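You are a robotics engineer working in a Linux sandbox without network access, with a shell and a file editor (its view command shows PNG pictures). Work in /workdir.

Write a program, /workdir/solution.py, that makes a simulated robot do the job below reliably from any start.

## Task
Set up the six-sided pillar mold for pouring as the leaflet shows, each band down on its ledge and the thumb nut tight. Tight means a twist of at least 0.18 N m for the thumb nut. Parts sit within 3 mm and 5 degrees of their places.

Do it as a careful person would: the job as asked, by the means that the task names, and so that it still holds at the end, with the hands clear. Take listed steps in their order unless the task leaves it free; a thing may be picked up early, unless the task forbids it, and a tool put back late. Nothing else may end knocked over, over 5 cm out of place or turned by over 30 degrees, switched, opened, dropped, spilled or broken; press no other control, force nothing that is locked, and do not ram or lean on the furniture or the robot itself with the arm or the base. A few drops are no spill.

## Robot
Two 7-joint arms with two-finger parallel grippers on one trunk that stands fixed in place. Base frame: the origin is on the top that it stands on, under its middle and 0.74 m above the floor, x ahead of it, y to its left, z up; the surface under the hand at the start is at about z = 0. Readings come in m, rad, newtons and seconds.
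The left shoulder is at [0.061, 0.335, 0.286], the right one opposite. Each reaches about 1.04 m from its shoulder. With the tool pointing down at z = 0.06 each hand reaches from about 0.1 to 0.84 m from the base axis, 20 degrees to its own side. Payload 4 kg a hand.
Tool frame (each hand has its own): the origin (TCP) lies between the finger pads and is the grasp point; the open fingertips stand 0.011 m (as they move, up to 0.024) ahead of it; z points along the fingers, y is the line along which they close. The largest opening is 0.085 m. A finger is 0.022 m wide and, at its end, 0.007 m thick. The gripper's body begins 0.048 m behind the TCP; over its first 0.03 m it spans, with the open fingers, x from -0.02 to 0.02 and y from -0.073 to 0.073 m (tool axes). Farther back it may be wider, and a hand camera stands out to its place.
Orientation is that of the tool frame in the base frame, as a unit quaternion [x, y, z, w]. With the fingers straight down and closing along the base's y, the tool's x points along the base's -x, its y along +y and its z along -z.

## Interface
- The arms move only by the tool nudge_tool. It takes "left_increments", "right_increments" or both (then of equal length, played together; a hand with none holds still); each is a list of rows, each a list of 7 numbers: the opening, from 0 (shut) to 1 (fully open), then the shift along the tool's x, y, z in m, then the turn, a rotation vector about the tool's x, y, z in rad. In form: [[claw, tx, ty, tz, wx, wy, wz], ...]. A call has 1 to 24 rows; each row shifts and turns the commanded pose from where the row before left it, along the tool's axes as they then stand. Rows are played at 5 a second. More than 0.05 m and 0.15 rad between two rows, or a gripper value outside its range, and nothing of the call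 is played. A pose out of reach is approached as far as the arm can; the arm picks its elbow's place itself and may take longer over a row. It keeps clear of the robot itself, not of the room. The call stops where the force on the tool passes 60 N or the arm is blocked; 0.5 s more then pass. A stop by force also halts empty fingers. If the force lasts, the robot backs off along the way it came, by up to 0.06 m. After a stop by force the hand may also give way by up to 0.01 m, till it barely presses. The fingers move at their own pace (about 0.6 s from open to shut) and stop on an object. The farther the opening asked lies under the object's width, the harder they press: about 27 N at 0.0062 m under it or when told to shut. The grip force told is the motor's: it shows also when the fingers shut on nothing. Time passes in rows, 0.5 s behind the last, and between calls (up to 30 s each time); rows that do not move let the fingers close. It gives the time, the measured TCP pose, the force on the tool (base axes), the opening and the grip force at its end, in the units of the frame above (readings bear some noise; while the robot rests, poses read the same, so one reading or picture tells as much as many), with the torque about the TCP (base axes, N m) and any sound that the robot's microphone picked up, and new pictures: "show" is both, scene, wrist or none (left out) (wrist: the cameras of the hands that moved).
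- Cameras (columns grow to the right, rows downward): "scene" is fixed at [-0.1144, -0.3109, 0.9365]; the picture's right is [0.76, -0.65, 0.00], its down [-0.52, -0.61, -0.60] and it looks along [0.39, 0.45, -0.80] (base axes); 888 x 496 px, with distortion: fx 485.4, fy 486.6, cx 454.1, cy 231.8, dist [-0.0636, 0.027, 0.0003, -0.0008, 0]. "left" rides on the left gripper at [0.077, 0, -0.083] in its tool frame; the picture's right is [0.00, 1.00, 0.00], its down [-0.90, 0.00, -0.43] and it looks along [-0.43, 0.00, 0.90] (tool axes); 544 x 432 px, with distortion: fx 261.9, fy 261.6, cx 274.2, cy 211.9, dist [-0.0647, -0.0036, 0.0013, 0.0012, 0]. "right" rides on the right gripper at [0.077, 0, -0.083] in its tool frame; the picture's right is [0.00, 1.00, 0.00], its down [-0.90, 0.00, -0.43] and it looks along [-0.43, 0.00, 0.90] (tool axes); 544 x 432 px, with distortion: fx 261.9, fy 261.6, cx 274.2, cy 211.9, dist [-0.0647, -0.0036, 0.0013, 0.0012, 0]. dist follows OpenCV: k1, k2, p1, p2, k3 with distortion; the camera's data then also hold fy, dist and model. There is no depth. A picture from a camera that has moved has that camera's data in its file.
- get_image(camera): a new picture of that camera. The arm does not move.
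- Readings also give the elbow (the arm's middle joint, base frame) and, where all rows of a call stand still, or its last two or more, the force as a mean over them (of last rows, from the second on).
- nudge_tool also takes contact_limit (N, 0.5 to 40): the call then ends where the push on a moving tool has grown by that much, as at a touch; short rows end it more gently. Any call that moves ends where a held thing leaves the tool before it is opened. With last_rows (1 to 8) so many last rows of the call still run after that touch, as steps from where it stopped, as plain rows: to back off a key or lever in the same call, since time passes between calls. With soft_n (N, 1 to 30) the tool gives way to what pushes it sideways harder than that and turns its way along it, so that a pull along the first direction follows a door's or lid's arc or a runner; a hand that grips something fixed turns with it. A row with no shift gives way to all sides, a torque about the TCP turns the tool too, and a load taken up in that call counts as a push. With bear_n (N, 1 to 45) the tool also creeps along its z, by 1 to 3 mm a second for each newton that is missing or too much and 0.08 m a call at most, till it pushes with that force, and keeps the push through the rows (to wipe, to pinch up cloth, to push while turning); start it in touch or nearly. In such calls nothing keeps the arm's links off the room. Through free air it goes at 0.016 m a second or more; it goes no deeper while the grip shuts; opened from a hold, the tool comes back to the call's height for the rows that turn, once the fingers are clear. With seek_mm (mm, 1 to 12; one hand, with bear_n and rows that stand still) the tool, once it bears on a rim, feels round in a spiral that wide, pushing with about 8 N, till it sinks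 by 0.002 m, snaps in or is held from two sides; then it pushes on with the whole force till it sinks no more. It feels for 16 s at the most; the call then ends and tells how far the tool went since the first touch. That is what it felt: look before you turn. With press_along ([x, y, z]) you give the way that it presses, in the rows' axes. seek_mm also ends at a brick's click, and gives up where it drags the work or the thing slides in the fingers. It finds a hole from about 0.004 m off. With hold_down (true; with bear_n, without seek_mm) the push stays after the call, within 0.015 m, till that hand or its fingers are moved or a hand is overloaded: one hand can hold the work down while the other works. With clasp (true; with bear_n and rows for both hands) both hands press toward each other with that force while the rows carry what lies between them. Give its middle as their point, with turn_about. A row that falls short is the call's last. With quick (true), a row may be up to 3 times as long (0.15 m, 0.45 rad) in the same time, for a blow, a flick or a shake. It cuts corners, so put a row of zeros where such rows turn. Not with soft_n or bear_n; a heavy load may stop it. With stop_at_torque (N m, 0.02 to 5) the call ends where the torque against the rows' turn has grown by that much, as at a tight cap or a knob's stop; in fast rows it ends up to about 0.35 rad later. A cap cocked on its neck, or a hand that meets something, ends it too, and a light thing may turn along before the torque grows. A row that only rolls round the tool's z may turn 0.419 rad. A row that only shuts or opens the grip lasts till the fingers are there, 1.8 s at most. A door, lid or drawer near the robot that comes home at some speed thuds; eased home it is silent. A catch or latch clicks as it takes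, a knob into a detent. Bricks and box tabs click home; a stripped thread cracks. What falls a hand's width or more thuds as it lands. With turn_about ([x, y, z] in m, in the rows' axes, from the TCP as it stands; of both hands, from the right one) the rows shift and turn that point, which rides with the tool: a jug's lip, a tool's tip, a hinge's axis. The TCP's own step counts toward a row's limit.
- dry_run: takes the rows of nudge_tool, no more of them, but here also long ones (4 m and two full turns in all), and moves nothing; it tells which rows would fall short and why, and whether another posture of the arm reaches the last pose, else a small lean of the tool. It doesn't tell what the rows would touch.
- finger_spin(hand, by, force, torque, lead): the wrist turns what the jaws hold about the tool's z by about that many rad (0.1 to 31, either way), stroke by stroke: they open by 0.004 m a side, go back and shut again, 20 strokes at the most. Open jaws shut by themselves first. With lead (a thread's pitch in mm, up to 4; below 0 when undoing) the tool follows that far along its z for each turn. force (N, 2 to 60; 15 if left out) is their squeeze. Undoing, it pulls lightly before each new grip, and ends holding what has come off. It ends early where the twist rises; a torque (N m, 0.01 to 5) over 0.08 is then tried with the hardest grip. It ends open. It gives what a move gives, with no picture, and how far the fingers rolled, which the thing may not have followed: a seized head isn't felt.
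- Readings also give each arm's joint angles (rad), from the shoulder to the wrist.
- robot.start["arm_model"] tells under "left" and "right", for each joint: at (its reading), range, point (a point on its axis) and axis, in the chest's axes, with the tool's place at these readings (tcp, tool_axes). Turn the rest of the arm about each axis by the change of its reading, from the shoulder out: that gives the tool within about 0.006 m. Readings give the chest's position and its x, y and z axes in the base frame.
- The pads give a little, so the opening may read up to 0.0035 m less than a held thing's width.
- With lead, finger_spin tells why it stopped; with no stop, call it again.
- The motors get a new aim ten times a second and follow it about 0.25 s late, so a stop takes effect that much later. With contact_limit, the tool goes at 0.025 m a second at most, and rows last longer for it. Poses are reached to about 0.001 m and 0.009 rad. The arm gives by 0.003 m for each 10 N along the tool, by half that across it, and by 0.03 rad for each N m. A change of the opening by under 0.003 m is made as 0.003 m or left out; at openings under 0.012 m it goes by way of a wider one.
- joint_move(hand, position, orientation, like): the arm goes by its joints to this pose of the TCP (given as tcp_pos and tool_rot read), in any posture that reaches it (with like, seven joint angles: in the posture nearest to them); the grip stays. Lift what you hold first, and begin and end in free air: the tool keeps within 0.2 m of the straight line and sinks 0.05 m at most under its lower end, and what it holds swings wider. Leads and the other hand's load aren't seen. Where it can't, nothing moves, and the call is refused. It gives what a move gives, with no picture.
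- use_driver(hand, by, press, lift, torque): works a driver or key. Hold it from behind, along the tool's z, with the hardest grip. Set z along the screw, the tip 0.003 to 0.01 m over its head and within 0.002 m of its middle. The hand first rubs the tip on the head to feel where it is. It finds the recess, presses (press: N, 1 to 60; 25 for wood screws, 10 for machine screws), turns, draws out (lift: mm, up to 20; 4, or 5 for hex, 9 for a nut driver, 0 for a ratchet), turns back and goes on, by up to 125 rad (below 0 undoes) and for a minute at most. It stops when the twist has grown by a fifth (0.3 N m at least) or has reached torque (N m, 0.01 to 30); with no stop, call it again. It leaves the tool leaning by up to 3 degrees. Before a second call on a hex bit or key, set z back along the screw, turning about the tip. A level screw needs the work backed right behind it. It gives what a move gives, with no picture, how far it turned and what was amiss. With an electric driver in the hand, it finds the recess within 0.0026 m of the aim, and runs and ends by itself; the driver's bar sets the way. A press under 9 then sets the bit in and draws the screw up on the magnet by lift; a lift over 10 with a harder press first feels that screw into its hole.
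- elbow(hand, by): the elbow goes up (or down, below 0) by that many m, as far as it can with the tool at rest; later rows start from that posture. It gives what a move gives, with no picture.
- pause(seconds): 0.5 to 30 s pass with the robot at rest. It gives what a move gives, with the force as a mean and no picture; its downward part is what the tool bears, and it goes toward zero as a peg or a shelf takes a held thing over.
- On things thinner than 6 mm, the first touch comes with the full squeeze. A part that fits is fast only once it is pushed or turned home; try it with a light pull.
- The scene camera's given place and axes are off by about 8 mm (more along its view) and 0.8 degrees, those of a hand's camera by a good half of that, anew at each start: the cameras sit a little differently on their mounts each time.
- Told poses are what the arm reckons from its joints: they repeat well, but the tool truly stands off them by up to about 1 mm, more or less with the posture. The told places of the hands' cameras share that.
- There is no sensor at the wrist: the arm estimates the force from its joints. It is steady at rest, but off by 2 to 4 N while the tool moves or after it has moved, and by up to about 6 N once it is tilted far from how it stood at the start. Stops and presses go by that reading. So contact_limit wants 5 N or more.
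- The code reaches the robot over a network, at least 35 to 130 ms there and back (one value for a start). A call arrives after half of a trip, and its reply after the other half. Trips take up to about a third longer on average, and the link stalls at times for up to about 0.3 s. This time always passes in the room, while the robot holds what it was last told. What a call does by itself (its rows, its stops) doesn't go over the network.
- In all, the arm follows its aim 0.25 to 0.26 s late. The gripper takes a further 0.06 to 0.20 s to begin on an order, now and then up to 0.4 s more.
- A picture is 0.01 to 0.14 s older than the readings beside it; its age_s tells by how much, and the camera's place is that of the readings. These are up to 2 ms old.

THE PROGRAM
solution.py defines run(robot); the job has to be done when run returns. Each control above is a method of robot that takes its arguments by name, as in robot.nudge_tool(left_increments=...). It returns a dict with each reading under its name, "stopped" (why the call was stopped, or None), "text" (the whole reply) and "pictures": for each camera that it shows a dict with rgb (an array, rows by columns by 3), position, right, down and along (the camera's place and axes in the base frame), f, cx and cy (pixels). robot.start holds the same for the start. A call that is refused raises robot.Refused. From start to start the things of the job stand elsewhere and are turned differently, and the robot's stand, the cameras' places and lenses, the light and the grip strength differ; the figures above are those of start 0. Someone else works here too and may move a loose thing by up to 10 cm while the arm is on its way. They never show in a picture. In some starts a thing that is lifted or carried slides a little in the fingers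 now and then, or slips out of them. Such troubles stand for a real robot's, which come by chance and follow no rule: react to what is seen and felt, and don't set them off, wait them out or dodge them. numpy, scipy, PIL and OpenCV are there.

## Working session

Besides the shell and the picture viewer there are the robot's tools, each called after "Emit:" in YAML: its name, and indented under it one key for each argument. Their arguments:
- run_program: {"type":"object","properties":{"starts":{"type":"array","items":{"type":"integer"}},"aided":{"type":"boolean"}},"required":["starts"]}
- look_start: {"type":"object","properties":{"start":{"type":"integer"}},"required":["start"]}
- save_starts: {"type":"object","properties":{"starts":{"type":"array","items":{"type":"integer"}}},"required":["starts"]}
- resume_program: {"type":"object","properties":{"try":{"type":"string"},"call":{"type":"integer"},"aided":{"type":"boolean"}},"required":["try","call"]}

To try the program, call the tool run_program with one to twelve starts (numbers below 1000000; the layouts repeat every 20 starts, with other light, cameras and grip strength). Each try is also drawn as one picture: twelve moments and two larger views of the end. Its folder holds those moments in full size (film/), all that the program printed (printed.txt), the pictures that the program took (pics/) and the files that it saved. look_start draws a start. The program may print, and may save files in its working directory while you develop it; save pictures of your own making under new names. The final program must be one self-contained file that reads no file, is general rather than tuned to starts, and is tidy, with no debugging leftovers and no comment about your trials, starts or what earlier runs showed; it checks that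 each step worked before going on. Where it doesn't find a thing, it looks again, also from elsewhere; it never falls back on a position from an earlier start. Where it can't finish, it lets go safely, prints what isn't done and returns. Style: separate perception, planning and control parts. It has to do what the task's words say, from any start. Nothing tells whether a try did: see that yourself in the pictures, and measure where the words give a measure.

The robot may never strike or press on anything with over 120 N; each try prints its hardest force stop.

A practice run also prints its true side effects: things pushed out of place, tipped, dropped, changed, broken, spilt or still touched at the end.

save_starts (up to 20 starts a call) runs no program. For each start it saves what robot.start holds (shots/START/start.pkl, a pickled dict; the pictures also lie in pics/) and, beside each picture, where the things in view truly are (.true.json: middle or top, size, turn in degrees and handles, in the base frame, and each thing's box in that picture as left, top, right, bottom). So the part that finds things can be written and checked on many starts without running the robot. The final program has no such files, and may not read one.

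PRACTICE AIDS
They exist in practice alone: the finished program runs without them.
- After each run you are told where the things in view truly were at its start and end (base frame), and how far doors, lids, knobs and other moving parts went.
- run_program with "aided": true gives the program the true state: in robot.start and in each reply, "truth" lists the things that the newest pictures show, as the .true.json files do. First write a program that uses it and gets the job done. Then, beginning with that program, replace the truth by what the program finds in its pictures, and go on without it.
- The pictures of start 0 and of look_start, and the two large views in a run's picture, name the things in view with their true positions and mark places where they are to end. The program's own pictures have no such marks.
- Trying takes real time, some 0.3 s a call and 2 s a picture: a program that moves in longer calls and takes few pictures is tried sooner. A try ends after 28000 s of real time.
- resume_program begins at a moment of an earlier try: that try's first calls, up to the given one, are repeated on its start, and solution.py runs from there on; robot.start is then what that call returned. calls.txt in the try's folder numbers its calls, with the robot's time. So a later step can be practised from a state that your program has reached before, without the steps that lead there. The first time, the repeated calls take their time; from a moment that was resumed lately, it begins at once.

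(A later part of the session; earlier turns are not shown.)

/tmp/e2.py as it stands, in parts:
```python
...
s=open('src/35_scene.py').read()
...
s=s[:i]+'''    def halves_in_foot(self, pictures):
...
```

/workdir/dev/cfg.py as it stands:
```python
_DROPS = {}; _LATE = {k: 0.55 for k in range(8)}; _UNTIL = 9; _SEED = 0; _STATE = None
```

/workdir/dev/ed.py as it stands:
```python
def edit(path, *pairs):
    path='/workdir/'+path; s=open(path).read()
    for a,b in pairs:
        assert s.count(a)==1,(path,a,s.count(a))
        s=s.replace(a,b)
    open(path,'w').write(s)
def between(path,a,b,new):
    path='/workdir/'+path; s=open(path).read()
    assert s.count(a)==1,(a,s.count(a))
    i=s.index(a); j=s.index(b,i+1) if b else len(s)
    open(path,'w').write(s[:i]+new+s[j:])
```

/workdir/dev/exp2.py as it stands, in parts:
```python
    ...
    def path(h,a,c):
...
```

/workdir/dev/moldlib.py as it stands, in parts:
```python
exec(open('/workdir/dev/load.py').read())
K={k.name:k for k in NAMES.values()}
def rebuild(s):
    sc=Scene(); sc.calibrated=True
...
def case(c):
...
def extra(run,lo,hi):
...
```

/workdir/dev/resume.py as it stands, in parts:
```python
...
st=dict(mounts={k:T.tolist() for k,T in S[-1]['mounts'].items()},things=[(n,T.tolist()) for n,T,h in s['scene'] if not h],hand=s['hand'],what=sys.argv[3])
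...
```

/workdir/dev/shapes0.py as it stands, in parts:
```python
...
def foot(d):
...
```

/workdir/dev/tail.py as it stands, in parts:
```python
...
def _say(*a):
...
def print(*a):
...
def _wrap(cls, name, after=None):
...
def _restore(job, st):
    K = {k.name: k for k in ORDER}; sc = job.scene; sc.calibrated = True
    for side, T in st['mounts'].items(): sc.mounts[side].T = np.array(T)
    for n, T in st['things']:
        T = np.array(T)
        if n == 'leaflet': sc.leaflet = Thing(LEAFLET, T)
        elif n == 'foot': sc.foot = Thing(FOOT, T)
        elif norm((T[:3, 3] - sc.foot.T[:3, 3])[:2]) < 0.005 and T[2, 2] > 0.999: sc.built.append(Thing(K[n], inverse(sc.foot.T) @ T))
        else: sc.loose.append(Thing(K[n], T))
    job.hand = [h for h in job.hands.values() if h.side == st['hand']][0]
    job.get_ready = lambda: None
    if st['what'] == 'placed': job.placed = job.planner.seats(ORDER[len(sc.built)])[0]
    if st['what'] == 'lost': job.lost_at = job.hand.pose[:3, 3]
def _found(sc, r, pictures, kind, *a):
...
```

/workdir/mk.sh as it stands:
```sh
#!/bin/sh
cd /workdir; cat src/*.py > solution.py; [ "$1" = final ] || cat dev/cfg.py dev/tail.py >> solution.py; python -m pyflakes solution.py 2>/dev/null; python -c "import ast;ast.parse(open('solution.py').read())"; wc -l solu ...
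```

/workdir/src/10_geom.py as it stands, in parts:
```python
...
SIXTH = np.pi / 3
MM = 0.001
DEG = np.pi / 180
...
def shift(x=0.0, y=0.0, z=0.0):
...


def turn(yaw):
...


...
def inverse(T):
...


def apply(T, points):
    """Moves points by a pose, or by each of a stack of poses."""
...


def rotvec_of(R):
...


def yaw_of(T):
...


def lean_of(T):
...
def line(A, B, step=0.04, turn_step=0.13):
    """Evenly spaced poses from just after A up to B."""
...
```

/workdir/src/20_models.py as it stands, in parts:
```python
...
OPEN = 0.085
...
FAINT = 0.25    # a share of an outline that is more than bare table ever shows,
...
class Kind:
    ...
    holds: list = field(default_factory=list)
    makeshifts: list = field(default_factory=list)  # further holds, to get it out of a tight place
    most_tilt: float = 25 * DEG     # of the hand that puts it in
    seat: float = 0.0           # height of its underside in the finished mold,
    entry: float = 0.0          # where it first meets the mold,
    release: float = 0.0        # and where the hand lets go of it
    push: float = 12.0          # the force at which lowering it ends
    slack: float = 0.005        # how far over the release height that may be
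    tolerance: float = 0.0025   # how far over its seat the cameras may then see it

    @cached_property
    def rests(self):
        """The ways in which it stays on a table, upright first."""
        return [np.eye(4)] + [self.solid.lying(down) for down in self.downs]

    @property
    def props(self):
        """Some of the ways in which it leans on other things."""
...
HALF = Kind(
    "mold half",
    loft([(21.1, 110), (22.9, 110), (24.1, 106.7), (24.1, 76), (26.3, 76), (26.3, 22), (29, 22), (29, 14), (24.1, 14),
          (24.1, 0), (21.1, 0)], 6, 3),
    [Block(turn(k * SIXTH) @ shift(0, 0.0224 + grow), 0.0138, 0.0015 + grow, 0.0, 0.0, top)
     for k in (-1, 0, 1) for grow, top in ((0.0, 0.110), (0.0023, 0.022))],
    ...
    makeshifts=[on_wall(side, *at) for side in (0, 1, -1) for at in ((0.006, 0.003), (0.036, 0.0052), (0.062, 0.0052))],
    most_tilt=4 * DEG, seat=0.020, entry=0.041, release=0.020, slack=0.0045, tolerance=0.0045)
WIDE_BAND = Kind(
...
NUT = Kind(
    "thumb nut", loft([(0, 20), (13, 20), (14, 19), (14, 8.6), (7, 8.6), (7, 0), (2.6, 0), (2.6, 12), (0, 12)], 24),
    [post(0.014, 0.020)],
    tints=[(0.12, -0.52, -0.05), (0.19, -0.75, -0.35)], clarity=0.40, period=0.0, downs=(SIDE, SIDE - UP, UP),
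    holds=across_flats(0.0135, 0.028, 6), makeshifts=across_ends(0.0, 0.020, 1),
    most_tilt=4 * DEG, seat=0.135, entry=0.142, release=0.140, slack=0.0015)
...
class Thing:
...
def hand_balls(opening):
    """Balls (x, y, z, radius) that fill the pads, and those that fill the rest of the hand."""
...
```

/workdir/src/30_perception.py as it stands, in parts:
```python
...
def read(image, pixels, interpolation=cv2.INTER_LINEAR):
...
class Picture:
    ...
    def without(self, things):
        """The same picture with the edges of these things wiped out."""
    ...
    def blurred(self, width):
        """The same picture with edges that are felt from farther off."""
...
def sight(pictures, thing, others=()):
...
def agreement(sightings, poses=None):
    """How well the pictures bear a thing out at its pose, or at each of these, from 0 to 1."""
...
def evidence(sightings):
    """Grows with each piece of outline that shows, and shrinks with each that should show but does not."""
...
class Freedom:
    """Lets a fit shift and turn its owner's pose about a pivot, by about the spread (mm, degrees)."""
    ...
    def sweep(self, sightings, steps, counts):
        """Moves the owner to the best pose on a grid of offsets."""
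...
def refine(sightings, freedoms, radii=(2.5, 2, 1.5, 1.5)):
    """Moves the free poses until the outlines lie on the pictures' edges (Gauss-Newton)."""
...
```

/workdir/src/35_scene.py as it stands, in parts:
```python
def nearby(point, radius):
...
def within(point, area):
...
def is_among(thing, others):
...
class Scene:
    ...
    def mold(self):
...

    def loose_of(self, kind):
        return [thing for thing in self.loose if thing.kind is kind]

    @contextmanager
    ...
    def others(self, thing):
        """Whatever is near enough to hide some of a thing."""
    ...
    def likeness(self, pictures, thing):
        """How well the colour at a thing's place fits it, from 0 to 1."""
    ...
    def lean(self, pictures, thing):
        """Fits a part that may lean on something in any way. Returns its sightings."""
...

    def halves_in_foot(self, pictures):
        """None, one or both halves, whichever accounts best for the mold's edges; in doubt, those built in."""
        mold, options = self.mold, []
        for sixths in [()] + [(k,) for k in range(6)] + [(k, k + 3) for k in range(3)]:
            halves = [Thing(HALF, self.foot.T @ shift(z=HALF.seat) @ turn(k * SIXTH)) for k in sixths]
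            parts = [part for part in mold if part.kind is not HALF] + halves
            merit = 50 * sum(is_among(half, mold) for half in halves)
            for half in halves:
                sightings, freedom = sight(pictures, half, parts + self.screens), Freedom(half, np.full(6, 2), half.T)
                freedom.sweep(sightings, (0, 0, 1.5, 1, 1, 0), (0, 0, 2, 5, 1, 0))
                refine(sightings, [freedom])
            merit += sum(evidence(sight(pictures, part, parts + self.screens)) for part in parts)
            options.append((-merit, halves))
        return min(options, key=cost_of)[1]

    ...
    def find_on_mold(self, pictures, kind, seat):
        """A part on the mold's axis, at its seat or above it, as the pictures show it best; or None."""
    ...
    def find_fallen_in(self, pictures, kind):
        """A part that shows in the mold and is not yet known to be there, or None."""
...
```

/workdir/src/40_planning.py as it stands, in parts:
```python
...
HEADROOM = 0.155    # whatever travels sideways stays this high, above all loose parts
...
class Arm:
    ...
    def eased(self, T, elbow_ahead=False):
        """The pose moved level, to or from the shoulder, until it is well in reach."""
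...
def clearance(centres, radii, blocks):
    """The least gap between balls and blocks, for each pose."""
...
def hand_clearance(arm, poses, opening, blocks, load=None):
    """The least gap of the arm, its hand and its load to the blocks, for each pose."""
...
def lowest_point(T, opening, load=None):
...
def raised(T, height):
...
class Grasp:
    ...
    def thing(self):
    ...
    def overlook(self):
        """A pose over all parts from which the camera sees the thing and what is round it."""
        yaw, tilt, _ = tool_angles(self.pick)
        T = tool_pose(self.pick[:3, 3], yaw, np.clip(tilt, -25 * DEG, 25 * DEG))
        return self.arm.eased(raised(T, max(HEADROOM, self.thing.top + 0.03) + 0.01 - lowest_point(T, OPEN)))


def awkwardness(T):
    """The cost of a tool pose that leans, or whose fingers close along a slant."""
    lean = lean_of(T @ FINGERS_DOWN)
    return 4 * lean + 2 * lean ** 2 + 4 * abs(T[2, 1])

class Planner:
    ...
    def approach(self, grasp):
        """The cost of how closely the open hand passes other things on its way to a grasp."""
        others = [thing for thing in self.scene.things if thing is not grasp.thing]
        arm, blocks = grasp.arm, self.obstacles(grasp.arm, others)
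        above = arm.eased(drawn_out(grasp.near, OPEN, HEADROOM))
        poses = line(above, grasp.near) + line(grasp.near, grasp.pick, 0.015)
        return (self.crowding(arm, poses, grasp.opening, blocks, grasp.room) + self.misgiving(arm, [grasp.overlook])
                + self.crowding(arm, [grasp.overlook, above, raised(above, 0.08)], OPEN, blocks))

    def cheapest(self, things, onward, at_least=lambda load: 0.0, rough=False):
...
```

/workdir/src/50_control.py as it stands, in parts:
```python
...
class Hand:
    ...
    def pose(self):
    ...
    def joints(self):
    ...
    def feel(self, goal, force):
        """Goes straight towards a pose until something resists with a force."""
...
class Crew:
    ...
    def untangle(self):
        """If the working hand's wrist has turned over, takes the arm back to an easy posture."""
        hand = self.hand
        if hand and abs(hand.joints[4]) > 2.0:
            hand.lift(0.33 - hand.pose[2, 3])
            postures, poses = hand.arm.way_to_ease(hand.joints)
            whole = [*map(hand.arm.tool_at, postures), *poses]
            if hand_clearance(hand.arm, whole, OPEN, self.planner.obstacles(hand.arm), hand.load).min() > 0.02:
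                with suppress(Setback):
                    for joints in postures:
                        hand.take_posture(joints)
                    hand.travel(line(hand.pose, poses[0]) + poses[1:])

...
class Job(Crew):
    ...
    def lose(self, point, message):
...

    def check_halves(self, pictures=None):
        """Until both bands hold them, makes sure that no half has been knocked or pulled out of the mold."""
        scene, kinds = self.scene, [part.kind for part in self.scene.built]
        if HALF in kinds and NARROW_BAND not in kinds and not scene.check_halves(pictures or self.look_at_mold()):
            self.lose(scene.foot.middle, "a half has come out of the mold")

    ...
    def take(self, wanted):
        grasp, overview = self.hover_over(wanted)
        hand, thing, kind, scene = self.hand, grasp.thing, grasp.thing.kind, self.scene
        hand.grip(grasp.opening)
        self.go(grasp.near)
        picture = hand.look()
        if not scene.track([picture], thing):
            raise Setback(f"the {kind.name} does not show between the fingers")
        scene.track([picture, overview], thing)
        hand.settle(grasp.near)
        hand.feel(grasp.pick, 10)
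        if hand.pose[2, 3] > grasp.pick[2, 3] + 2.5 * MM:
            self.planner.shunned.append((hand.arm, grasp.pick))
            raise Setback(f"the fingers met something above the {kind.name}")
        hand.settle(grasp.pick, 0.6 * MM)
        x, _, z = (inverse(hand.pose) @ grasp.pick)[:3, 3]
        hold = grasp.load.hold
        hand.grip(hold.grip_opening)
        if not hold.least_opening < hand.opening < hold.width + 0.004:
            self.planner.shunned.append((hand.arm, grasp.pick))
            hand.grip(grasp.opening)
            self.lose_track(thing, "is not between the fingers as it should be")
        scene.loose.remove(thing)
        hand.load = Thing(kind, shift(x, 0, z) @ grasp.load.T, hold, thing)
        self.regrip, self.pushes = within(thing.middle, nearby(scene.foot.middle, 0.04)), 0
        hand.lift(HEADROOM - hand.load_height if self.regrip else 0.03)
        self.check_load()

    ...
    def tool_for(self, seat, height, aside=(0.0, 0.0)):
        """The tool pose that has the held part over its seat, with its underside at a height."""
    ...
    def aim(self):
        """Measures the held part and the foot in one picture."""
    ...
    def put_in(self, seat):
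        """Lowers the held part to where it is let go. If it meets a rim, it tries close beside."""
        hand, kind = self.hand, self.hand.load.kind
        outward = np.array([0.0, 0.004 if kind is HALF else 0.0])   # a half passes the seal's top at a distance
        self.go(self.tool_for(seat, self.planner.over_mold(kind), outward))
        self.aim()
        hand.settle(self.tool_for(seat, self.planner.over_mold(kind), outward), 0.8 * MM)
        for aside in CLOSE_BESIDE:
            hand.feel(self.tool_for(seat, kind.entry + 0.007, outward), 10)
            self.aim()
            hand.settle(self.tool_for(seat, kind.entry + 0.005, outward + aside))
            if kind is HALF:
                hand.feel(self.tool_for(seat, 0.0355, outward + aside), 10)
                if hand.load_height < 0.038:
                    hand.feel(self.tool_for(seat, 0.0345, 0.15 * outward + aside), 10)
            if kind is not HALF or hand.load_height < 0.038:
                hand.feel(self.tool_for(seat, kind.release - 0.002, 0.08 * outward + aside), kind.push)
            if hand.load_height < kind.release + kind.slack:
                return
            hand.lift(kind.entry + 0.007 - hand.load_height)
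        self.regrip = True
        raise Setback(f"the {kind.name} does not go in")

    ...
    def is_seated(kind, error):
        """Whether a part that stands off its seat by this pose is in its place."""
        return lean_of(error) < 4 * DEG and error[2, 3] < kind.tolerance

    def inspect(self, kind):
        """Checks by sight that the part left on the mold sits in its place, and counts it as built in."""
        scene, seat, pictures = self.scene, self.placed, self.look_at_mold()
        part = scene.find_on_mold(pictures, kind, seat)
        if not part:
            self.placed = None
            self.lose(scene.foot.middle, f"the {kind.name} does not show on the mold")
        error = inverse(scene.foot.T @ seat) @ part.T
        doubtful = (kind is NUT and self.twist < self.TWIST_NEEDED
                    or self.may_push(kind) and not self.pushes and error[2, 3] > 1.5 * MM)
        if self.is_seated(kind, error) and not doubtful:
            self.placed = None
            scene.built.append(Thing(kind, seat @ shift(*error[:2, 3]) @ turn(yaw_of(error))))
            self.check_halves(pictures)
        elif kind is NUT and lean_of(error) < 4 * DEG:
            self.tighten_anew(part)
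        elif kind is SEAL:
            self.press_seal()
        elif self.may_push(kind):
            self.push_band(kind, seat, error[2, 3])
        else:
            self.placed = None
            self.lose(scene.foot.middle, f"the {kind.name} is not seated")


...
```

```bash
cd /workdir; sed -n 60,150p src/30_perception.py; cat dev/ed.py; cat dev/t30.py
```

```text
class Picture:
    """A picture of a hand's camera. T is the tool's pose when it was taken."""

    def __init__(self, data, tool, mount, opening, load=None):
        self.T = self.told = tool
        self.mount, self.hand, self.load = mount, hand_solid(opening), load
        self.focal = np.array([data["f"], data.get("fy", data["f"])])
        self.centre = np.array([data["cx"], data["cy"]])
        self.distortion = data.get("dist", np.zeros(5))
        self.rgb = np.ascontiguousarray(data["rgb"], np.uint8)
        self.size = np.array(self.rgb.shape[1::-1])
        grain = np.median(np.hypot(*gradients(self.rgb @ OPPONENT))[:self.size[1] // 2], axis=(0, 1))
        self.mixing = OPPONENT / np.maximum(grain, 0.2)     # from colours to channels in units of their grain
        self.edges = edge_field(self.rgb @ self.mixing)
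        self.known = np.zeros(self.rgb.shape[:2], np.uint8)     # where edges are wiped out,
        self.veiled = self.known                                # and where none are asked for

    def without(self, things):
        """The same picture with the edges of these things wiped out."""
        bare = copy.copy(self)
        bare.veiled = self.mask(self.hiders(thing for thing in things if thing.kind is LEAFLET))
        bare.known = bare.veiled.copy()
        for s in (Sighting(self, thing, things) for thing in things):
            for x, y in np.round(s.pixels(s.frame())[0]).astype(int):
                cv2.circle(bare.known, (x, y), 2, 1, -1)
        bare.edges = self.edges * (1 - bare.known[..., None])
        return bare

    def blurred(self, width):
        """The same picture with edges that are felt from farther off."""
        soft = copy.copy(self)
        soft.edges = cv2.GaussianBlur(self.edges, (0, 0), width)
        return soft

    def to_camera(self, held=False):
        """From the base frame, or for a held thing from the tool frame, to the camera's."""
        return inverse(self.mount.T if held else self.T @ self.mount.T)

    def project(self, points):
        k1, k2, p1, p2 = self.distortion[:4]
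        depth = np.maximum(points[..., 2], 1e-4)
        x, y = np.clip(points[..., 0] / depth, -4, 4), np.clip(points[..., 1] / depth, -4, 4)
        r2 = np.minimum(x * x + y * y, 3.0)
        radial = 1 + k1 * r2 + k2 * r2 * r2
        return np.stack([x * radial + 2 * p1 * x * y + p2 * (r2 + 2 * x * x),
                         y * radial + p1 * (r2 + 2 * y * y) + 2 * p2 * x * y], -1) * self.focal + self.centre

    def frames(self, pixels):
        x, y = np.clip(pixels, 0, self.size - 1).astype(int).T
        return np.all((pixels > 4) & (pixels < self.size - 5), axis=-1) & (self.veiled[y, x] == 0)

    def triangles(self, thing):
        return apply(self.to_camera(thing.held) @ thing.T, thing.kind.solid.triangles)

    def hiders(self, things=(), but=None):
        """The triangles of things, of the hand and of its load, in the camera's frame."""
        shapes = [self.triangles(thing) for thing in [*things, self.load] if thing not in (None, but)]
        return shapes + [apply(self.to_camera(True), self.hand.triangles)]

    def mask(self, shapes):
        mask = np.zeros(self.rgb.shape[:2], np.uint8)
        triangles = np.concatenate(shapes)
        for corners in self.project(triangles[triangles[..., 2].max(axis=1) > 0.02]):
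            cv2.fillConvexPoly(mask, np.round(corners * 16).astype(np.int32), 1, shift=4)
        return mask

    def paleness(self):
        """An image that is white where the picture is clearly less yellow than the table."""
        light, _, yellow = cv2.split(cv2.blur(self.rgb @ OPPONENT, (3, 3)))
        yellow /= light + 12
        table = np.percentile(yellow[:self.size[1] // 2], 70)
        return np.interp(table - yellow, (0.04, 0.10), (0, 255)).astype(np.uint8)

    def tint(self, thing, others):
        """A thing's colour beside that of the table round it, or None if it hardly shows."""
        def grown(mask, width):
            return cv2.dilate(mask, np.ones((width, width), np.uint8))

        inside = self.mask([self.triangles(thing)])
        table = grown(inside | self.mask(self.hiders(others)), 7) == 0
        beside = table & (grown(inside, 31) > 0)
        if beside.sum() < 300:
            beside = table & (grown(inside, 121) > 0)
        pixels = [self.rgb[inside > self.mask(self.hiders())], self.rgb[beside]]
        if min(map(len, pixels)) < 60:
            return None
        red, green, blue = np.subtract(*[np.log(np.median(p, axis=0) + 4) for p in pixels])
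        return np.array([red - green, blue - green, green])

    def unexplained(self, thing, others):
        """The share of the changes of hue round a thing that its silhouette does not account for."""
def edit(path, *pairs):
    path='/workdir/'+path; s=open(path).read()
    for a,b in pairs:
        assert s.count(a)==1,(path,a,s.count(a))
        s=s.replace(a,b)
    open(path,'w').write(s)
def between(path,a,b,new):
    path='/workdir/'+path; s=open(path).read()
    assert s.count(a)==1,(a,s.count(a))
    i=s.index(a); j=s.index(b,i+1) if b else len(s)
    open(path,'w').write(s[:i]+new+s[j:])
# find_fallen on shots lo..hi of a run: RUN lo hi kind radius x y
import sys; a=sys.argv; sys.argv=a[:1]
exec(open('/workdir/dev/t21.py').read())
S=[s for s in pickle.load(open(glob.glob(f'/workdir/runs/{a[1]}*/shots.pkl')[0],'rb')) if int(a[2])<=s['call']<=int(a[3])]
sc,pl,s,_=scene_at(a[1],int(a[2])); k=K[a[4]]; ps=[Picture(s,s['tcp'],Mount(s['mount']),s['opening']) for s in S]
t0=time.time(); F=sc.find_fallen(ps,k,nearby(np.array(a[6:8],float),float(a[5])) if len(a)>5 else sc.TABLE)
print(len(ps),sc.dbg,[(t.middle.round(3),round(lean_of(t.T)/DEG)) for t in F],time.time()-t0)
if F: sheet([cv2.resize(draw(p,F[:1],2,others=sc.things)[0],None,fx=.7,fy=.7) for p in ps[:4]],2,'/workdir/dev/o.png')
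```

```bash
cd /workdir; export OMP_NUM_THREADS=1; cat > dev/t46.py <<'E'
exec(open('/workdir/dev/moldlib.py').read())
def leaning(sc,pictures):
    bare, options = [p.without(sc.things) for p in pictures], []
    for k in range(6):
        half = Thing(HALF, sc.foot.T @ shift(z=HALF.seat + 0.01) @ turn(k * SIXTH))
        Freedom(half, np.ones(6), half.T).sweep(sight([p.blurred(1.5) for p in bare], half, sc.others(half)), (0, 3, 4, 2, 2, 0), (0, 1, 3, 8, 3, 0))
        S = sc.lean(bare, half)
        options.append((-agreement(S), half, k, evidence(S), sc.likeness(bare,half)))
    options.sort(key=cost_of)
    return options
cases=[('pos',extra('051_start237',229,232)),('pos',extra('051_start237',309,312)),('pos',extra('051_start241',196,198))]
C=pickle.load(open('/workdir/dev/mold.pkl','rb'))
cases+=[('neg%d'%c['n'],c) for c in C if c['n'] in (2,3)]
for tag,c in cases[int(sys.argv[1])::int(sys.argv[2])]:
    sc,P=case(c); t0=time.time()
    if tag=='pos': sc=rebuild(c['shots'][0])
    o=leaning(sc,P); e=inverse(sc.foot.T@shift(z=HALF.seat)@turn(o[0][2]*SIXTH))@o[0][1].T
    print(tag,c['run'],c['call'],[(k,round(-a,2),round(ev),round(l,2)) for a,h,k,ev,l in o[:2]],np.round(e[:3,3]/MM),np.round(rotvec_of(e)/DEG),'%.1fs'%(time.time()-t0),flush=True)
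E
nproc; for i in 0 1 2 3; do timeout 500 python dev/t46.py $i 4 > /tmp/t46_$i.txt 2>&1 & done; wait; cat /tmp/t46_?.txt | sort | cut -c1-190
```

```text
1
neg2 036_start218 154 [(3, np.float64(0.06), -82, np.float64(0.95)), (2, np.float64(0.04), -88, np.float64(0.98))] [-4. -2. 24.] [-9. -1. -1.] 7.4s
neg2 036_start221 172 [(4, np.float64(0.09), -73, np.float64(0.46)), (3, np.float64(0.09), -74, np.float64(0.16))] [12. -3.  7.] [ -2. -15.   6.] 10.0s
neg2 036_start222 145 [(1, np.float64(0.13), -45, np.float64(0.96)), (5, np.float64(0.1), -53, np.float64(0.14))] [17. 34. 12.] [ 48.  -3. -34.] 4.2s
neg2 036_start223 144 [(2, np.float64(0.07), -77, np.float64(0.22)), (3, np.float64(0.06), -79, np.float64(0.37))] [5. 6. 4.] [17. -4.  2.] 9.6s
neg2 037_start209 144 [(4, np.float64(0.05), -73, np.float64(0.94)), (1, np.float64(0.05), -85, np.float64(0.73))] [  8. -18.  14.] [-32.  -3.  16.] 4.9s
neg2 037_start303 158 [(2, np.float64(0.06), -74, np.float64(0.74)), (5, np.float64(0.06), -58, np.float64(0.3))] [-6.  4. -8.] [21.  9. -4.] 6.8s
neg2 037_start304 150 [(1, np.float64(0.05), -75, np.float64(0.64)), (0, np.float64(0.05), -84, np.float64(0.74))] [11.  4. -4.] [ 16. -12.  10.] 3.0s
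neg2 041_start310 152 [(5, np.float64(0.08), -82, np.float64(0.41)), (1, np.float64(0.06), -79, np.float64(0.82))] [ 4.  1. 15.] [ 10. -11.  -2.] 7.4s
neg2 041_start311 151 [(2, np.float64(0.09), -60, np.float64(0.98)), (0, np.float64(0.08), -48, np.float64(0.98))] [-40.  19.  -9.] [-15.  14.  -2.] 3.4s
neg2 041_start312 146 [(5, np.float64(0.06), -70, np.float64(0.65)), (1, np.float64(0.05), -87, np.float64(0.46))] [ 4. -0. -5.] [ 21. -12.  -1.] 7.6s
neg2 041_start313 140 [(4, np.float64(0.08), -57, np.float64(0.75)), (1, np.float64(0.06), -81, np.float64(0.94))] [-14.  -5.  23.] [-14.  28.  -2.] 3.9s
neg2 041_start314 148 [(3, np.float64(0.08), -62, np.float64(0.88)), (4, np.float64(0.07), -67, np.float64(0.49))] [27. 11. 12.] [ 19. -24.  -9.] 5.1s
neg2 041_start315 142 [(0, np.float64(0.06), -60, np.float64(0.87)), (2, np.float64(0.05), -87, np.float64(0.28))] [  2. -23.   3.] [-29.  -8.   1.] 3.4s
neg2 041_start316 144 [(3, np.float64(0.09), -67, np.float64(0.79)), (0, np.float64(0.07), -79, np.float64(0.48))] [-24.  21.  14.] [12.  4.  1.] 9.3s
neg2 048_start317 152 [(0, np.float64(0.08), -79, np.float64(0.47)), (2, np.float64(0.08), -56, np.float64(0.96))] [14.  6. 11.] [  5. -23.   9.] 7.3s
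neg2 048_start319 147 [(4, np.float64(0.06), -89, np.float64(0.89)), (3, np.float64(0.06), -86, np.float64(0.89))] [ 8. 17. -3.] [31. -7.  9.] 7.8s
neg2 048_start320 142 [(3, np.float64(0.09), -55, np.float64(0.89)), (1, np.float64(0.08), -69, np.float64(0.36))] [-5. -3. -5.] [19. 12.  6.] 7.2s
neg2 048_start321 146 [(4, np.float64(0.08), -75, np.float64(0.11)), (3, np.float64(0.06), -92, np.float64(0.96))] [-6.  1. 16.] [ 3. 17. -6.] 3.7s
neg2 048_start322 151 [(4, np.float64(0.05), -95, np.float64(0.17)), (3, np.float64(0.05), -80, np.float64(0.32))] [-4.  4.  1.] [10.  8. -3.] 7.1s
neg2 048_start323 161 [(4, np.float64(0.06), -59, np.float64(0.96)), (2, np.float64(0.06), -64, np.float64(0.32))] [-16.   8.  18.] [-3. 29.  2.] 3.5s
neg2 048_start324 162 [(3, np.float64(0.08), -71, np.float64(0.72)), (4, np.float64(0.08), -74, np.float64(0.47))] [ 8. 16. -5.] [32. -5.  6.] 4.9s
neg2 050_start226 248 [(4, np.float64(0.11), -54, np.float64(0.97)), (1, np.float64(0.08), -70, np.float64(0.88))] [44. 10.  1.] [-11. -15.  -2.] 5.7s
neg2 050_start228 247 [(4, np.float64(0.08), -88, np.float64(0.34)), (5, np.float64(0.08), -80, np.float64(0.58))] [-2. 14. 12.] [23.  7. -5.] 7.5s
neg2 050_start229 280 [(0, np.float64(0.08), -51, np.float64(0.51)), (1, np.float64(0.06), -82, np.float64(0.78))] [  6.   7. -12.] [ 19. -18.  -8.] 3.6s
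neg2 050_start230 152 [(5, np.float64(0.12), -51, np.float64(0.42)), (0, np.float64(0.11), -58, np.float64(0.69))] [ 3.  0. 14.] [ 11. -12.  -4.] 8.0s
neg2 050_start233 415 [(0, np.float64(0.08), -42, np.float64(0.2)), (4, np.float64(0.06), -94, np.float64(0.12))] [-16.  -7. -19.] [14.  4.  2.] 3.8s
neg3 036_start218 187 [(3, np.float64(0.09), -38, np.float64(0.51)), (4, np.float64(0.08), -60, np.float64(0.29))] [2. 4. 2.] [ 2. -0.  1.] 5.9s
neg3 036_start221 206 [(5, np.float64(0.13), -32, np.float64(0.98)), (0, np.float64(0.11), -33, np.float64(0.89))] [ 1. -5.  5.] [-3.  0. -1.] 7.9s
neg3 036_start222 179 [(2, np.float64(0.15), -22, np.float64(0.63)), (1, np.float64(0.14), -28, np.float64(0.36))] [-7. -0.  6.] [2. 5. 3.] 3.1s
neg3 036_start223 179 [(2, np.float64(0.1), -37, np.float64(0.46)), (4, np.float64(0.07), -64, np.float64(0.39))] [ 2. -0.  3.] [-0. -0. -1.] 8.6s
neg3 037_start209 178 [(3, np.float64(0.08), -67, np.float64(0.91)), (0, np.float64(0.07), -51, np.float64(0.61))] [32. -7. 51.] [-45. -14.   3.] 8.5s
neg3 037_start303 193 [(2, np.float64(0.23), 10, np.float64(0.41)), (1, np.float64(0.14), -22, np.float64(0.69))] [0. 1. 3.] [-0.  1. -1.] 8.0s
neg3 037_start304 184 [(1, np.float64(0.2), 2, np.float64(0.64)), (5, np.float64(0.11), -26, np.float64(0.49))] [ 4. -6.  3.] [-4. -2. -2.] 8.0s
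neg3 041_start310 189 [(1, np.float64(0.07), -40, np.float64(0.93)), (3, np.float64(0.06), -75, np.float64(0.96))] [ 6. -8. -2.] [-2. -1. 10.] 5.7s
neg3 041_start311 188 [(1, np.float64(0.14), -22, np.float64(0.33)), (5, np.float64(0.12), -26, np.float64(0.2))] [-2.  5. -0.] [2. 3. 2.] 6.4s
neg3 041_start312 183 [(1, np.float64(0.1), -39, np.float64(0.77)), (0, np.float64(0.09), -63, np.float64(0.37))] [2. 5. 1.] [ 3. -0.  3.] 6.4s
neg3 041_start313 176 [(1, np.float64(0.09), -56, np.float64(0.4)), (0, np.float64(0.08), -70, np.float64(0.09))] [ 1. -4.  4.] [-2. -1. -4.] 6.2s
neg3 041_start314 185 [(4, np.float64(0.12), -46, np.float64(0.15)), (3, np.float64(0.11), -45, np.float64(0.43))] [ 5.  2. 24.] [  3. -21.  -3.] 6.7s
neg3 041_start315 179 [(2, np.float64(0.11), -32, np.float64(0.67)), (1, np.float64(0.09), -50, np.float64(0.42))] [-2.  2.  3.] [1. 1. 0.] 5.9s
neg3 041_start316 180 [(2, np.float64(0.21), 4, np.float64(0.37)), (3, np.float64(0.14), -30, np.float64(0.31))] [2. 2. 2.] [ 0. -0. -2.] 7.6s
neg3 048_start317 183 [(2, np.float64(0.08), -41, np.float64(0.68)), (0, np.float64(0.08), -62, np.float64(0.07))] [-4.  0.  4.] [0. 2. 2.] 7.2s
neg3 048_start319 182 [(2, np.float64(0.11), -31, np.float64(0.72)), (4, np.float64(0.1), -48, np.float64(0.17))] [ 7. -5.  4.] [-3. -4. -0.] 5.0s
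neg3 048_start320 181 [(3, np.float64(0.19), -5, np.float64(0.35)), (4, np.float64(0.13), -29, np.float64(0.12))] [1. 3. 1.] [1. 0. 0.] 7.3s
neg3 048_start321 177 [(5, np.float64(0.07), -41, np.float64(0.96)), (1, np.float64(0.06), -46, np.float64(0.96))] [-4. -6.  3.] [-3.  1. -1.] 6.5s
neg3 048_start322 186 [(1, np.float64(0.07), -56, np.float64(0.37)), (2, np.float64(0.06), -51, np.float64(0.68))] [ 0. -3.  4.] [-1. -1. -1.] 4.8s
neg3 048_start323 200 [(2, np.float64(0.09), -44, np.float64(0.18)), (5, np.float64(0.07), -80, np.float64(0.19))] [14. -5.  2.] [-2. -7.  3.] 6.8s
neg3 048_start324 198 [(3, np.float64(0.11), -47, np.float64(0.14)), (2, np.float64(0.1), -47, np.float64(0.51))] [ 6. -3. 13.] [ -4. -19.  -0.] 5.9s
neg3 050_start226 285 [(2, np.float64(0.19), -5, np.float64(0.82)), (3, np.float64(0.13), -32, np.float64(0.31))] [ 5. -2.  4.] [-1. -3. -1.] 4.3s
neg3 050_start228 359 [(0, np.float64(0.14), -19, np.float64(0.78)), (2, np.float64(0.11), -37, np.float64(0.45))] [-3.  3.  2.] [1. 1. 1.] 6.4s
neg3 050_start229 350 [(1, np.float64(0.09), -38, np.float64(0.83)), (2, np.float64(0.09), -43, np.float64(0.6))] [ 8. 21. -4.] [  7. -12.  19.] 4.8s
neg3 050_start230 233 [(0, np.float64(0.11), -29, np.float64(1.0)), (4, np.float64(0.1), -54, np.float64(1.0))] [ -3. -11.   6.] [-6.  2.  1.] 6.0s
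neg3 050_start233 454 [(2, np.float64(0.14), -27, np.float64(0.37)), (0, np.float64(0.11), -50, np.float64(0.08))] [-3.  0.  3.] [ 1.  1. -0.] 3.3s
pos 051_start237 232 [(1, np.float64(0.36), 75, np.float64(0.36)), (0, np.float64(0.23), 11, np.float64(0.36))] [-3.  5.  8.] [13.  7. -3.] 4.6s
pos 051_start237 312 [(1, np.float64(0.37), 79, np.float64(0.47)), (0, np.float64(0.25), 23, np.float64(0.51))] [-3.  5.  7.] [12.  7. -3.] 8.9s
pos 051_start241 198 [(0, np.float64(0.41), 123, np.float64(0.97)), (5, np.float64(0.26), 33, np.float64(0.94))] [-1.  6. 11.] [ 0.  0. -0.] 10.2s
```

```bash
cd /workdir; export OMP_NUM_THREADS=1; python - <<'E'
import sys; sys.path.insert(0,'dev')
from ed import *
between('src/35_scene.py','    def halves_in_foot(self','    def check_halves(self','''    def account(self, pictures, parts):
        """The evidence that the mold is made up of just these parts."""
        return sum(evidence(sight(pictures, part, parts + self.screens)) for part in parts)

    def half_at(self, sixth):
        return Thing(HALF, self.foot.T @ shift(z=HALF.seat) @ turn(sixth * SIXTH))

    def halves_in_foot(self, pictures):
        """None, one or both halves, whichever accounts best for the mold's edges; in doubt, those built in."""
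        mold, options = self.mold, []
        for sixths in [()] + [(k,) for k in range(6)] + [(k, k + 3) for k in range(3)]:
            halves = [*map(self.half_at, sixths)]
            parts = [part for part in mold if part.kind is not HALF] + halves
            trust = 50 * sum(is_among(half, mold) for half in halves)
            for half in halves:
                sightings, freedom = sight(pictures, half, parts + self.screens), Freedom(half, np.full(6, 2), half.T)
                freedom.sweep(sightings, (0, 0, 1.5, 1, 1, 0), (0, 0, 2, 5, 1, 0))
                refine(sightings, [freedom])
            options.append((-trust - self.account(pictures, parts), halves))
        return min(options, key=cost_of)[1]

    def halves_askew(self, pictures):
        """For each side of the foot, the best fit of a half that stands on its rim or leans on the pin."""
        bare = [picture.without(self.things) for picture in pictures]
        for half in map(self.half_at, range(6)):
            half.T = shift(z=0.01) @ half.T
            sightings = sight([picture.blurred(1.5) for picture in bare], half, self.others(half))
            Freedom(half, np.ones(6), half.T).sweep(sightings, (0, 3, 4, 2, 2, 0), (0, 1, 3, 8, 3, 0))
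            if agreement(self.lean(bare, half)) > FAINT:
                yield half

''')
edit('src/35_scene.py',('''        if kind is HALF:
            return next((half for half in self.halves_in_foot(pictures) if not is_among(half, self.things)), None)
        return self.find_on_mold(pictures, kind, shift(z=kind.seat))''','''        if kind is not HALF:
            return self.find_on_mold(pictures, kind, shift(z=kind.seat))
        options = [(-self.account(pictures, self.mold + [half]), half) for half in self.halves_in_foot(pictures)]
        options += [(30 - self.account(pictures, self.mold + [half]), half) for half in self.halves_askew(pictures)]
        unknown = [(cost, half) for cost, half in options if not is_among(half, self.things)]
        return min(unknown + [(-self.account(pictures, self.mold), None)], key=cost_of)[1]'''),
('''    def loose_of(self, kind):
        return [thing for thing in self.loose if thing.kind is kind]
''','''    def is_on_foot(self, thing):
        return within(thing.middle, nearby(self.foot.middle, 0.04))

    def loose_of(self, kind):
        """The loose parts of a kind; if one has fallen into the mold, that one comes first."""
        things = [thing for thing in self.loose if thing.kind is kind]
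        return [*filter(self.is_on_foot, things)] or things
'''))
edit('src/20_models.py',('''    tolerance: float = 0.0025   # how far over its seat the cameras may then see it
''','''    tolerance: float = 0.0025   # how far over its seat the cameras may then see it,
    most_lean: float = 4 * DEG  # and how far from upright
'''),('''    most_tilt=4 * DEG, seat=0.020, entry=0.041, release=0.020, slack=0.0045, tolerance=0.0045)''','''    most_tilt=4 * DEG, seat=0.020, entry=0.041, release=0.020, slack=0.0045, tolerance=0.0045, most_lean=1.5 * DEG)'''))
edit('src/40_planning.py',('''        poses = line(above, grasp.near) + line(grasp.near, grasp.pick, 0.015)
''','''        poses = line(above, grasp.near) + line(grasp.near, grasp.pick, 0.015)
        if hand_clearance(arm, grasp.pick, grasp.load.hold.width, blocks)[0] < grasp.room - 0.003:
            return np.inf   # the fingers would shut on something else too
'''))
edit('src/50_control.py',
('''        """If the working hand's wrist has turned over, takes the arm back to an easy posture."""
        hand = self.hand
        if hand and abs(hand.joints[4]) > 2.0:''','''        """If the working arm's shoulder or wrist has turned over, takes it back to an easy posture."""
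        hand = self.hand
        if hand and np.any(np.abs(hand.joints[[0, 2, 4]]) > (2.4, 2.4, 2.0)):'''),
('within(thing.middle, nearby(scene.foot.middle, 0.04)), 0','scene.is_on_foot(thing), 0'),
('''            hand.feel(self.tool_for(seat, kind.entry + 0.007, outward), 10)
            self.aim()
''','''            hand.feel(self.tool_for(seat, kind.entry + 0.007, outward), 10)
            if hand.load_height > kind.entry + 0.013:
                self.regrip = True
                self.lose(self.scene.foot.middle, f"the {kind.name} is held up over the mold")
            self.aim()
'''),
('return lean_of(error) < 4 * DEG and error[2, 3] < kind.tolerance','return lean_of(error) < kind.most_lean and error[2, 3] < kind.tolerance'),
('elif kind is NUT and lean_of(error) < 4 * DEG:','elif kind is NUT and lean_of(error) < NUT.most_lean:'))
E
grep -n "loose_of" src/*.py; echo '_DROPS = {}; _UNTIL = 9; _SEED = 0; _STATE = None' > dev/cfg.py; ./mk.sh; cat dev/load.py
cat > dev/t47.py <<'E'
exec(open('/workdir/dev/moldlib.py').read())
def say(tag,c,sc,t):
    if t:
        e=inverse(sc.foot.T)@t.T; k=round(yaw_of(e)/SIXTH); e=inverse(sc.half_at(k).T)@t.T
        print(tag,c['run'],c['call'],k%6,np.round(e[:3,3]/MM),np.round(rotvec_of(e)/DEG),flush=True)
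    else: print(tag,c['run'],c['call'],None,flush=True)
for c in (extra('051_start237',229,232),extra('051_start237',309,312),extra('051_start241',196,198),extra('051_start241',204,206),extra('050_start232',242,244)):
    _,P=case(c); sc=rebuild(c['shots'][0]); say('pos',c,sc,sc.find_fallen_in(P,HALF))
C=pickle.load(open('/workdir/dev/mold.pkl','rb'))
for c in [c for c in C if c['n'] in (2,3,4)]:
    sc,P=case(c); n=c['n']
    if n<4: say('neg%d'%n,c,sc,sc.find_fallen_in(P,HALF))
    if n>2:
        k=round(yaw_of(sc.built[-1].T)/SIXTH)%6; sc.built=sc.built[:-1]; say('seated%d k=%d'%(n,k),c,sc,sc.find_fallen_in(P,HALF))
E
timeout 570 python dev/t47.py > /tmp/t47.txt 2>&1; sort /tmp/t47.txt | grep -v 'neg.*None'; grep -c 'neg.*None' /tmp/t47.txt
```

```text
src/35_scene.py:53:    def loose_of(self, kind):
src/50_control.py:287:        elif self.scene.loose_of(kind):
src/50_control.py:405:            things = scene.loose_of(kind)
2480 solution.py
import glob,pickle,sys,time
for _f in sorted(glob.glob('/workdir/src/*.py')): exec(compile(open(_f).read(),_f,'exec'))
np.set_printoptions(precision=3,suppress=True,linewidth=200)
def sheet(ims,n,path):
    ims=list(ims)
    while len(ims)%n: ims.append(ims[0]*0)
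    cv2.imwrite(path,np.vstack([np.hstack(ims[i:i+n]) for i in range(0,len(ims),n)]))
NAMES={'mold foot':FOOT,'wick pin':PIN,'mold seal':SEAL,'mold half':HALF,'wide band':WIDE_BAND,'narrow band':NARROW_BAND,'centering cap':CAP,'thumb nut':NUT,'leaflet':LEAFLET}
def true_things(truths):
    out={}
    for t in truths:
        if t['name'] in NAMES:
            k=NAMES[t['name']]; T=shift(*t['centre'][:2])@turn(t['yaw']*DEG)
            if k is HALF: T=T@shift(0,-0.0142)
            out[(t['name'],round(t['centre'][0],2),round(t['centre'][1],2))]=Thing(k,T)
    return list(out.values())
def survey(n):
    S=pickle.load(open(glob.glob(f'/workdir/runs/01[67]_start{n}/shots.pkl')[0],'rb')); M={'left':Mount(),'right':Mount()}
    P=[Picture(s,s['tcp'],M[s['hand']],s['opening']) for s in S]
    for p,s in zip(P,S): p.tag=s['tag']; p.side=s['hand']
    return P,M,true_things([t for s in S for t in s['truth']])
def draw(p,things,scale=2,gam=0.7,others=()):
    im=cv2.resize((255*(p.rgb[:,:,::-1]/255.)**gam).astype(np.uint8),None,fx=scale,fy=scale,interpolation=cv2.INTER_CUBIC); U=[]
    for t in things:
        s=Sighting(p,t,list(things)+list(others))
        if len(s.points)==0: continue
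        u=s.pixels(s.frame())[0]; U.append(u)
        for q in u: cv2.circle(im,tuple(int(v) for v in ((q+0.5)*scale-0.5)*16),10,(0,255,0) if not t.held else (255,0,255),-1,cv2.LINE_AA,4)
    return im,(np.concatenate(U)*scale if U else None)
def crop(im,u,size=400):
    c=(u.min(0)+u.max(0))/2; h=max(int((u.max(0)-u.min(0)).max()/2+20),60)
    o=cv2.getRectSubPix(im,(2*h,2*h),(float(c[0]),float(c[1]))); return cv2.resize(o,(size,size),interpolation=cv2.INTER_AREA if 2*h>size else cv2.INTER_CUBIC)
def err(a,b):
    return (a.T[:2,3]-b.T[:2,3])/MM, wrap(yaw_of(a.T)-yaw_of(b.T),a.kind.period or 1e-9)/DEG
pos 050_start232 244 4 [-1.  1.  2.] [ 1.  1. -0.]
pos 051_start237 232 1 [-3.  5.  8.] [13.  7. -3.]
pos 051_start237 312 1 [-3.  5.  7.] [12.  7. -3.]
pos 051_start241 198 0 [-1.  6. 11.] [ 0.  0. -0.]
pos 051_start241 206 0 [-0.  6. 11.] [-0.  0. -0.]
seated3 k=0 037_start209 178 0 [-0. -0.  1.] [-0. -0. -0.]
seated3 k=0 041_start310 189 0 [-0.  0.  1.] [-0.  0.  0.]
seated3 k=0 050_start228 359 0 [0. 0. 0.] [-0. -0. -0.]
seated3 k=0 050_start230 233 0 [0. 0. 1.] [-0. -0. -0.]
seated3 k=1 037_start304 184 1 [-0. -0.  1.] [-0. -0.  0.]
seated3 k=1 041_start311 188 1 [0. 0. 0.] [-0.  0.  0.]
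seated3 k=1 041_start312 183 1 [-0.  0.  1.] [-0.  0.  0.]
seated3 k=1 048_start324 198 1 [-1. -1.  1.] [-0.  0. -1.]
seated3 k=2 036_start222 179 2 [-0. -0.  1.] [ 0. -0.  0.]
seated3 k=2 036_start223 179 2 [-0. -0.  1.] [-0. -0. -0.]
seated3 k=2 037_start303 193 2 [ 0. -0.  2.] [-1.  0.  0.]
seated3 k=2 041_start313 176 2 [-0. -0.  1.] [0. 0. 0.]
seated3 k=2 041_start314 185 2 [-1. -0.  1.] [-0.  0.  0.]
seated3 k=2 041_start315 179 2 [-0. -0.  1.] [-0. -0. -0.]
seated3 k=2 041_start316 180 2 [-0. -0.  1.] [-0.  0. -0.]
seated3 k=2 048_start317 183 2 [-0. -0.  1.] [ 0. -0.  0.]
seated3 k=2 048_start319 182 2 [-0.  1.  1.] [0. 0. 0.]
seated3 k=2 048_start322 186 2 [-0.  0.  1.] [-0. -0. -0.]
seated3 k=2 048_start323 200 2 [-0.  0. -0.] [0. 0. 0.]
seated3 k=2 050_start226 285 2 [-0.  0.  1.] [-0.  0.  0.]
seated3 k=2 050_start229 350 2 [ 0. -0.  1.] [-0.  0.  0.]
seated3 k=2 050_start233 454 2 [ 0. -0.  1.] [-0. -0. -0.]
seated3 k=3 036_start218 187 3 [-0.  0.  1.] [-0.  0.  0.]
seated3 k=3 048_start320 181 3 [-0.  0.  1.] [-0.  0.  0.]
seated3 k=5 036_start221 206 5 [0. 0. 2.] [0. 1. 0.]
seated3 k=5 048_start321 177 5 [0. 0. 0.] [ 0.  0. -0.]
seated4 k=0 036_start218 226 0 [ 0. -0.  1.] [ 0. -0.  0.]
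seated4 k=0 048_start320 219 0 [0. 1. 1.] [ 0.  0. -0.]
seated4 k=2 036_start221 242 2 [0. 1. 1.] [ 0. -0. -1.]
seated4 k=2 048_start321 216 2 [ 0. -0.  1.] [-0. -0. -0.]
seated4 k=3 037_start209 213 3 [-0. -0.  1.] [ 0.  0. -0.]
seated4 k=3 041_start310 301 3 [-1.  0.  0.] [-0.  0. -0.]
seated4 k=3 050_start228 436 3 [-0.  0.  0.] [ 0. -0. -0.]
seated4 k=3 050_start230 306 3 [ 0.  0. -0.] [ 0. -0.  0.]
seated4 k=4 037_start304 218 4 [0. 0. 1.] [0. 0. 0.]
seated4 k=4 041_start311 226 4 [0. 0. 0.] [ 0.  0. -0.]
seated4 k=4 041_start312 218 4 [-0.  0.  1.] [0. 0. 0.]
seated4 k=4 048_start324 233 4 [-0. -0.  1.] [ 0.  0. -0.]
seated4 k=5 036_start222 219 5 [0. 0. 1.] [-0. -0. -0.]
seated4 k=5 036_start223 215 5 [-0.  0.  1.] [0. 0. 0.]
seated4 k=5 037_start303 226 5 [-0.  1.  2.] [-1.  0. -0.]
seated4 k=5 041_start313 208 5 [ 1. -0.  1.] [ 0. -0. -0.]
seated4 k=5 041_start314 220 5 [ 0. -0.  0.] [-0. -0.  0.]
seated4 k=5 041_start315 209 5 [-0.  0.  1.] [ 0. -0. -0.]
seated4 k=5 041_start316 218 5 [0. 1. 1.] [0. 0. 0.]
seated4 k=5 048_start317 223 5 [0. 0. 1.] [ 0. -0. -0.]
seated4 k=5 048_start319 251 5 [0. 0. 0.] [0. 0. 0.]
seated4 k=5 048_start322 225 5 [0. 0. 1.] [-0. -0. -1.]
seated4 k=5 048_start323 235 5 [0. 1. 0.] [ 0.  0. -0.]
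seated4 k=5 050_start226 320 5 [-0.  0.  1.] [0. 0. 0.]
seated4 k=5 050_start229 431 5 [-0.  0.  1.] [0. 0. 0.]
seated4 k=5 050_start233 570 5 [0. 0. 1.] [ 0. -0. -0.]
52
```

```bash
cd /workdir; export OMP_NUM_THREADS=1; python - <<'E'
import sys; sys.path.insert(0,'dev')
from ed import *
edit('src/40_planning.py',('''        if hand_clearance(arm, grasp.pick, grasp.load.hold.width, blocks)[0] < grasp.room - 0.003:
            return np.inf   # the fingers would shut on something else too
''',''),
('''        others = [thing for thing in self.scene.things if thing is not grasp.thing]
        arm, blocks = grasp.arm''','''        others = [thing for thing in self.scene.things if thing is not grasp.thing]
        if any(grasp.would_pinch(other) for other in others if other.kind is grasp.thing.kind):
            return np.inf
        arm, blocks = grasp.arm'''),
('''        return self.arm.eased(raised(T, max(HEADROOM, self.thing.top + 0.03) + 0.01 - lowest_point(T, OPEN)))
''','''        return self.arm.eased(raised(T, max(HEADROOM, self.thing.top + 0.03) + 0.01 - lowest_point(T, OPEN)))

    def would_pinch(self, other):
        """Whether the pads would shut on another thing as well."""
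        pads = hand_balls(round(self.load.hold.width, 3))[0]
        return clearance(apply(self.pick, pads[None, :, :3]), pads[:, 3], other.blocks)[0] < 0.0025
'''))
E
cat >> dev/tail.py <<'E'
def _went(crew, r, goal):
    h = crew.hand
    if max(abs(h.joints[[0, 2, 4]])) > 1.7: _say('   #%d joints' % _N[0], h.side, h.joints)
_wrap(Crew, 'go', _went)
_wrap(Hand, 'take_posture', lambda h, r, j: _say('   #%d posture' % _N[0], h.side, h.joints, h.pose[:3, 3]))
E
./mk.sh; cat dev/resume.py; cat dev/t21.py; python dev/t21.py 051_start241 398 'mold half' 2>&1 | tail -5
```

```text
2490 solution.py
# RUN call placed|lost|none until : writes cfg.py with the state at a shot
import pickle,glob,sys
S=pickle.load(open(glob.glob(f'/workdir/runs/{sys.argv[1]}*/shots.pkl')[0],'rb')); c=int(sys.argv[2]); s=min(S,key=lambda s:abs(s['call']-c))
st=dict(mounts={k:T.tolist() for k,T in S[-1]['mounts'].items()},things=[(n,T.tolist()) for n,T,h in s['scene'] if not h],hand=s['hand'],what=sys.argv[3])
print(s['call'],s['tag'],[n for n,_ in st['things']])
open('/workdir/dev/cfg.py','w').write(f'_DROPS = {{}}; _UNTIL = {sys.argv[4]}; _SEED = 0\n_STATE = {st!r}\n')
# replays the planner on the scene of a shot: RUN call kind
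exec(open('/workdir/dev/load.py').read())
K={k.name:k for k in NAMES.values()}
def scene_at(run,call):
    S=pickle.load(open(glob.glob(f'/workdir/runs/{run}*/shots.pkl')[0],'rb')); s=min(S,key=lambda s:abs(s['call']-call))
    sc=Scene(); sc.calibrated=True; load=None
    for n,T,h in s['scene']:
        if h: load=(K[n],T)
        elif n=='leaflet': sc.leaflet=Thing(LEAFLET,T)
        elif n=='foot': sc.foot=Thing(FOOT,T)
        elif norm((T[:3,3]-sc.foot.T[:3,3])[:2])<0.005 and T[2,2]>0.999: sc.built.append(Thing(K[n],inverse(sc.foot.T)@T))
        else: sc.loose.append(Thing(K[n],T))
    n=int(run.split('start')[1]); st=pickle.load(open(f'/workdir/shots/{n%20}/start.pkl','rb'))
    return sc,Planner([Arm(st,x) for x in('left','right')],sc),s,load
if __name__=='__main__' and len(sys.argv)>3:
    sc,pl,s,_=scene_at(sys.argv[1],int(sys.argv[2])); k=K[sys.argv[3]]
    print([(t.kind.name,t.middle.round(3)) for t in sc.loose])
    t0=time.time(); g=pl.next_grasp(sc.loose_of(k))
    print(g and (g.arm.side,g.thing.kind.name,g.load.hold.point,g.load.hold.true,g.room,tool_angles(g.pick)/DEG,g.pick[:3,3]),time.time()-t0)
    if g: print(pl.spot_for(g.arm,g.load), pl.any_spot(g.arm,g.load))
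       [ 0.   ,  0.   ,  1.   ,  0.   ],
       [ 0.   ,  0.   ,  0.   ,  1.   ]])) (np.float64(0.1812802863233064), array([[ 0.866,  0.5  ,  0.   ,  0.26 ],
       [-0.5  ,  0.866,  0.   , -0.15 ],
       [ 0.   ,  0.   ,  1.   ,  0.   ],
       [ 0.   ,  0.   ,  0.   ,  1.   ]]))
```

```bash
cd /workdir; export OMP_NUM_THREADS=1; python - <<'E'
import sys; sys.path.insert(0,'dev')
from ed import *
edit('dev/resume.py',("hand=s['hand'],","held=[(n,T.tolist()) for n,T,h in s['scene'] if h],hand=s['hand'],"))
edit('dev/tail.py',("    job.get_ready = lambda: None\n","    job.get_ready = lambda: None\n    for n, T in st.get('held', []): job.hand.load = Thing(K[n], np.array(T), K[n].holds[0]); job.hand.asked = K[n].holds[0].grip_opening\n"))
E
python dev/resume.py 051_start237 404 none 3; ./mk.sh
```

```text
404 _a aim check_load look ['leaflet', 'foot', 'wick pin', 'seal', 'thumb nut', 'centering cap', 'wide band', 'narrow band']
2492 solution.py
```

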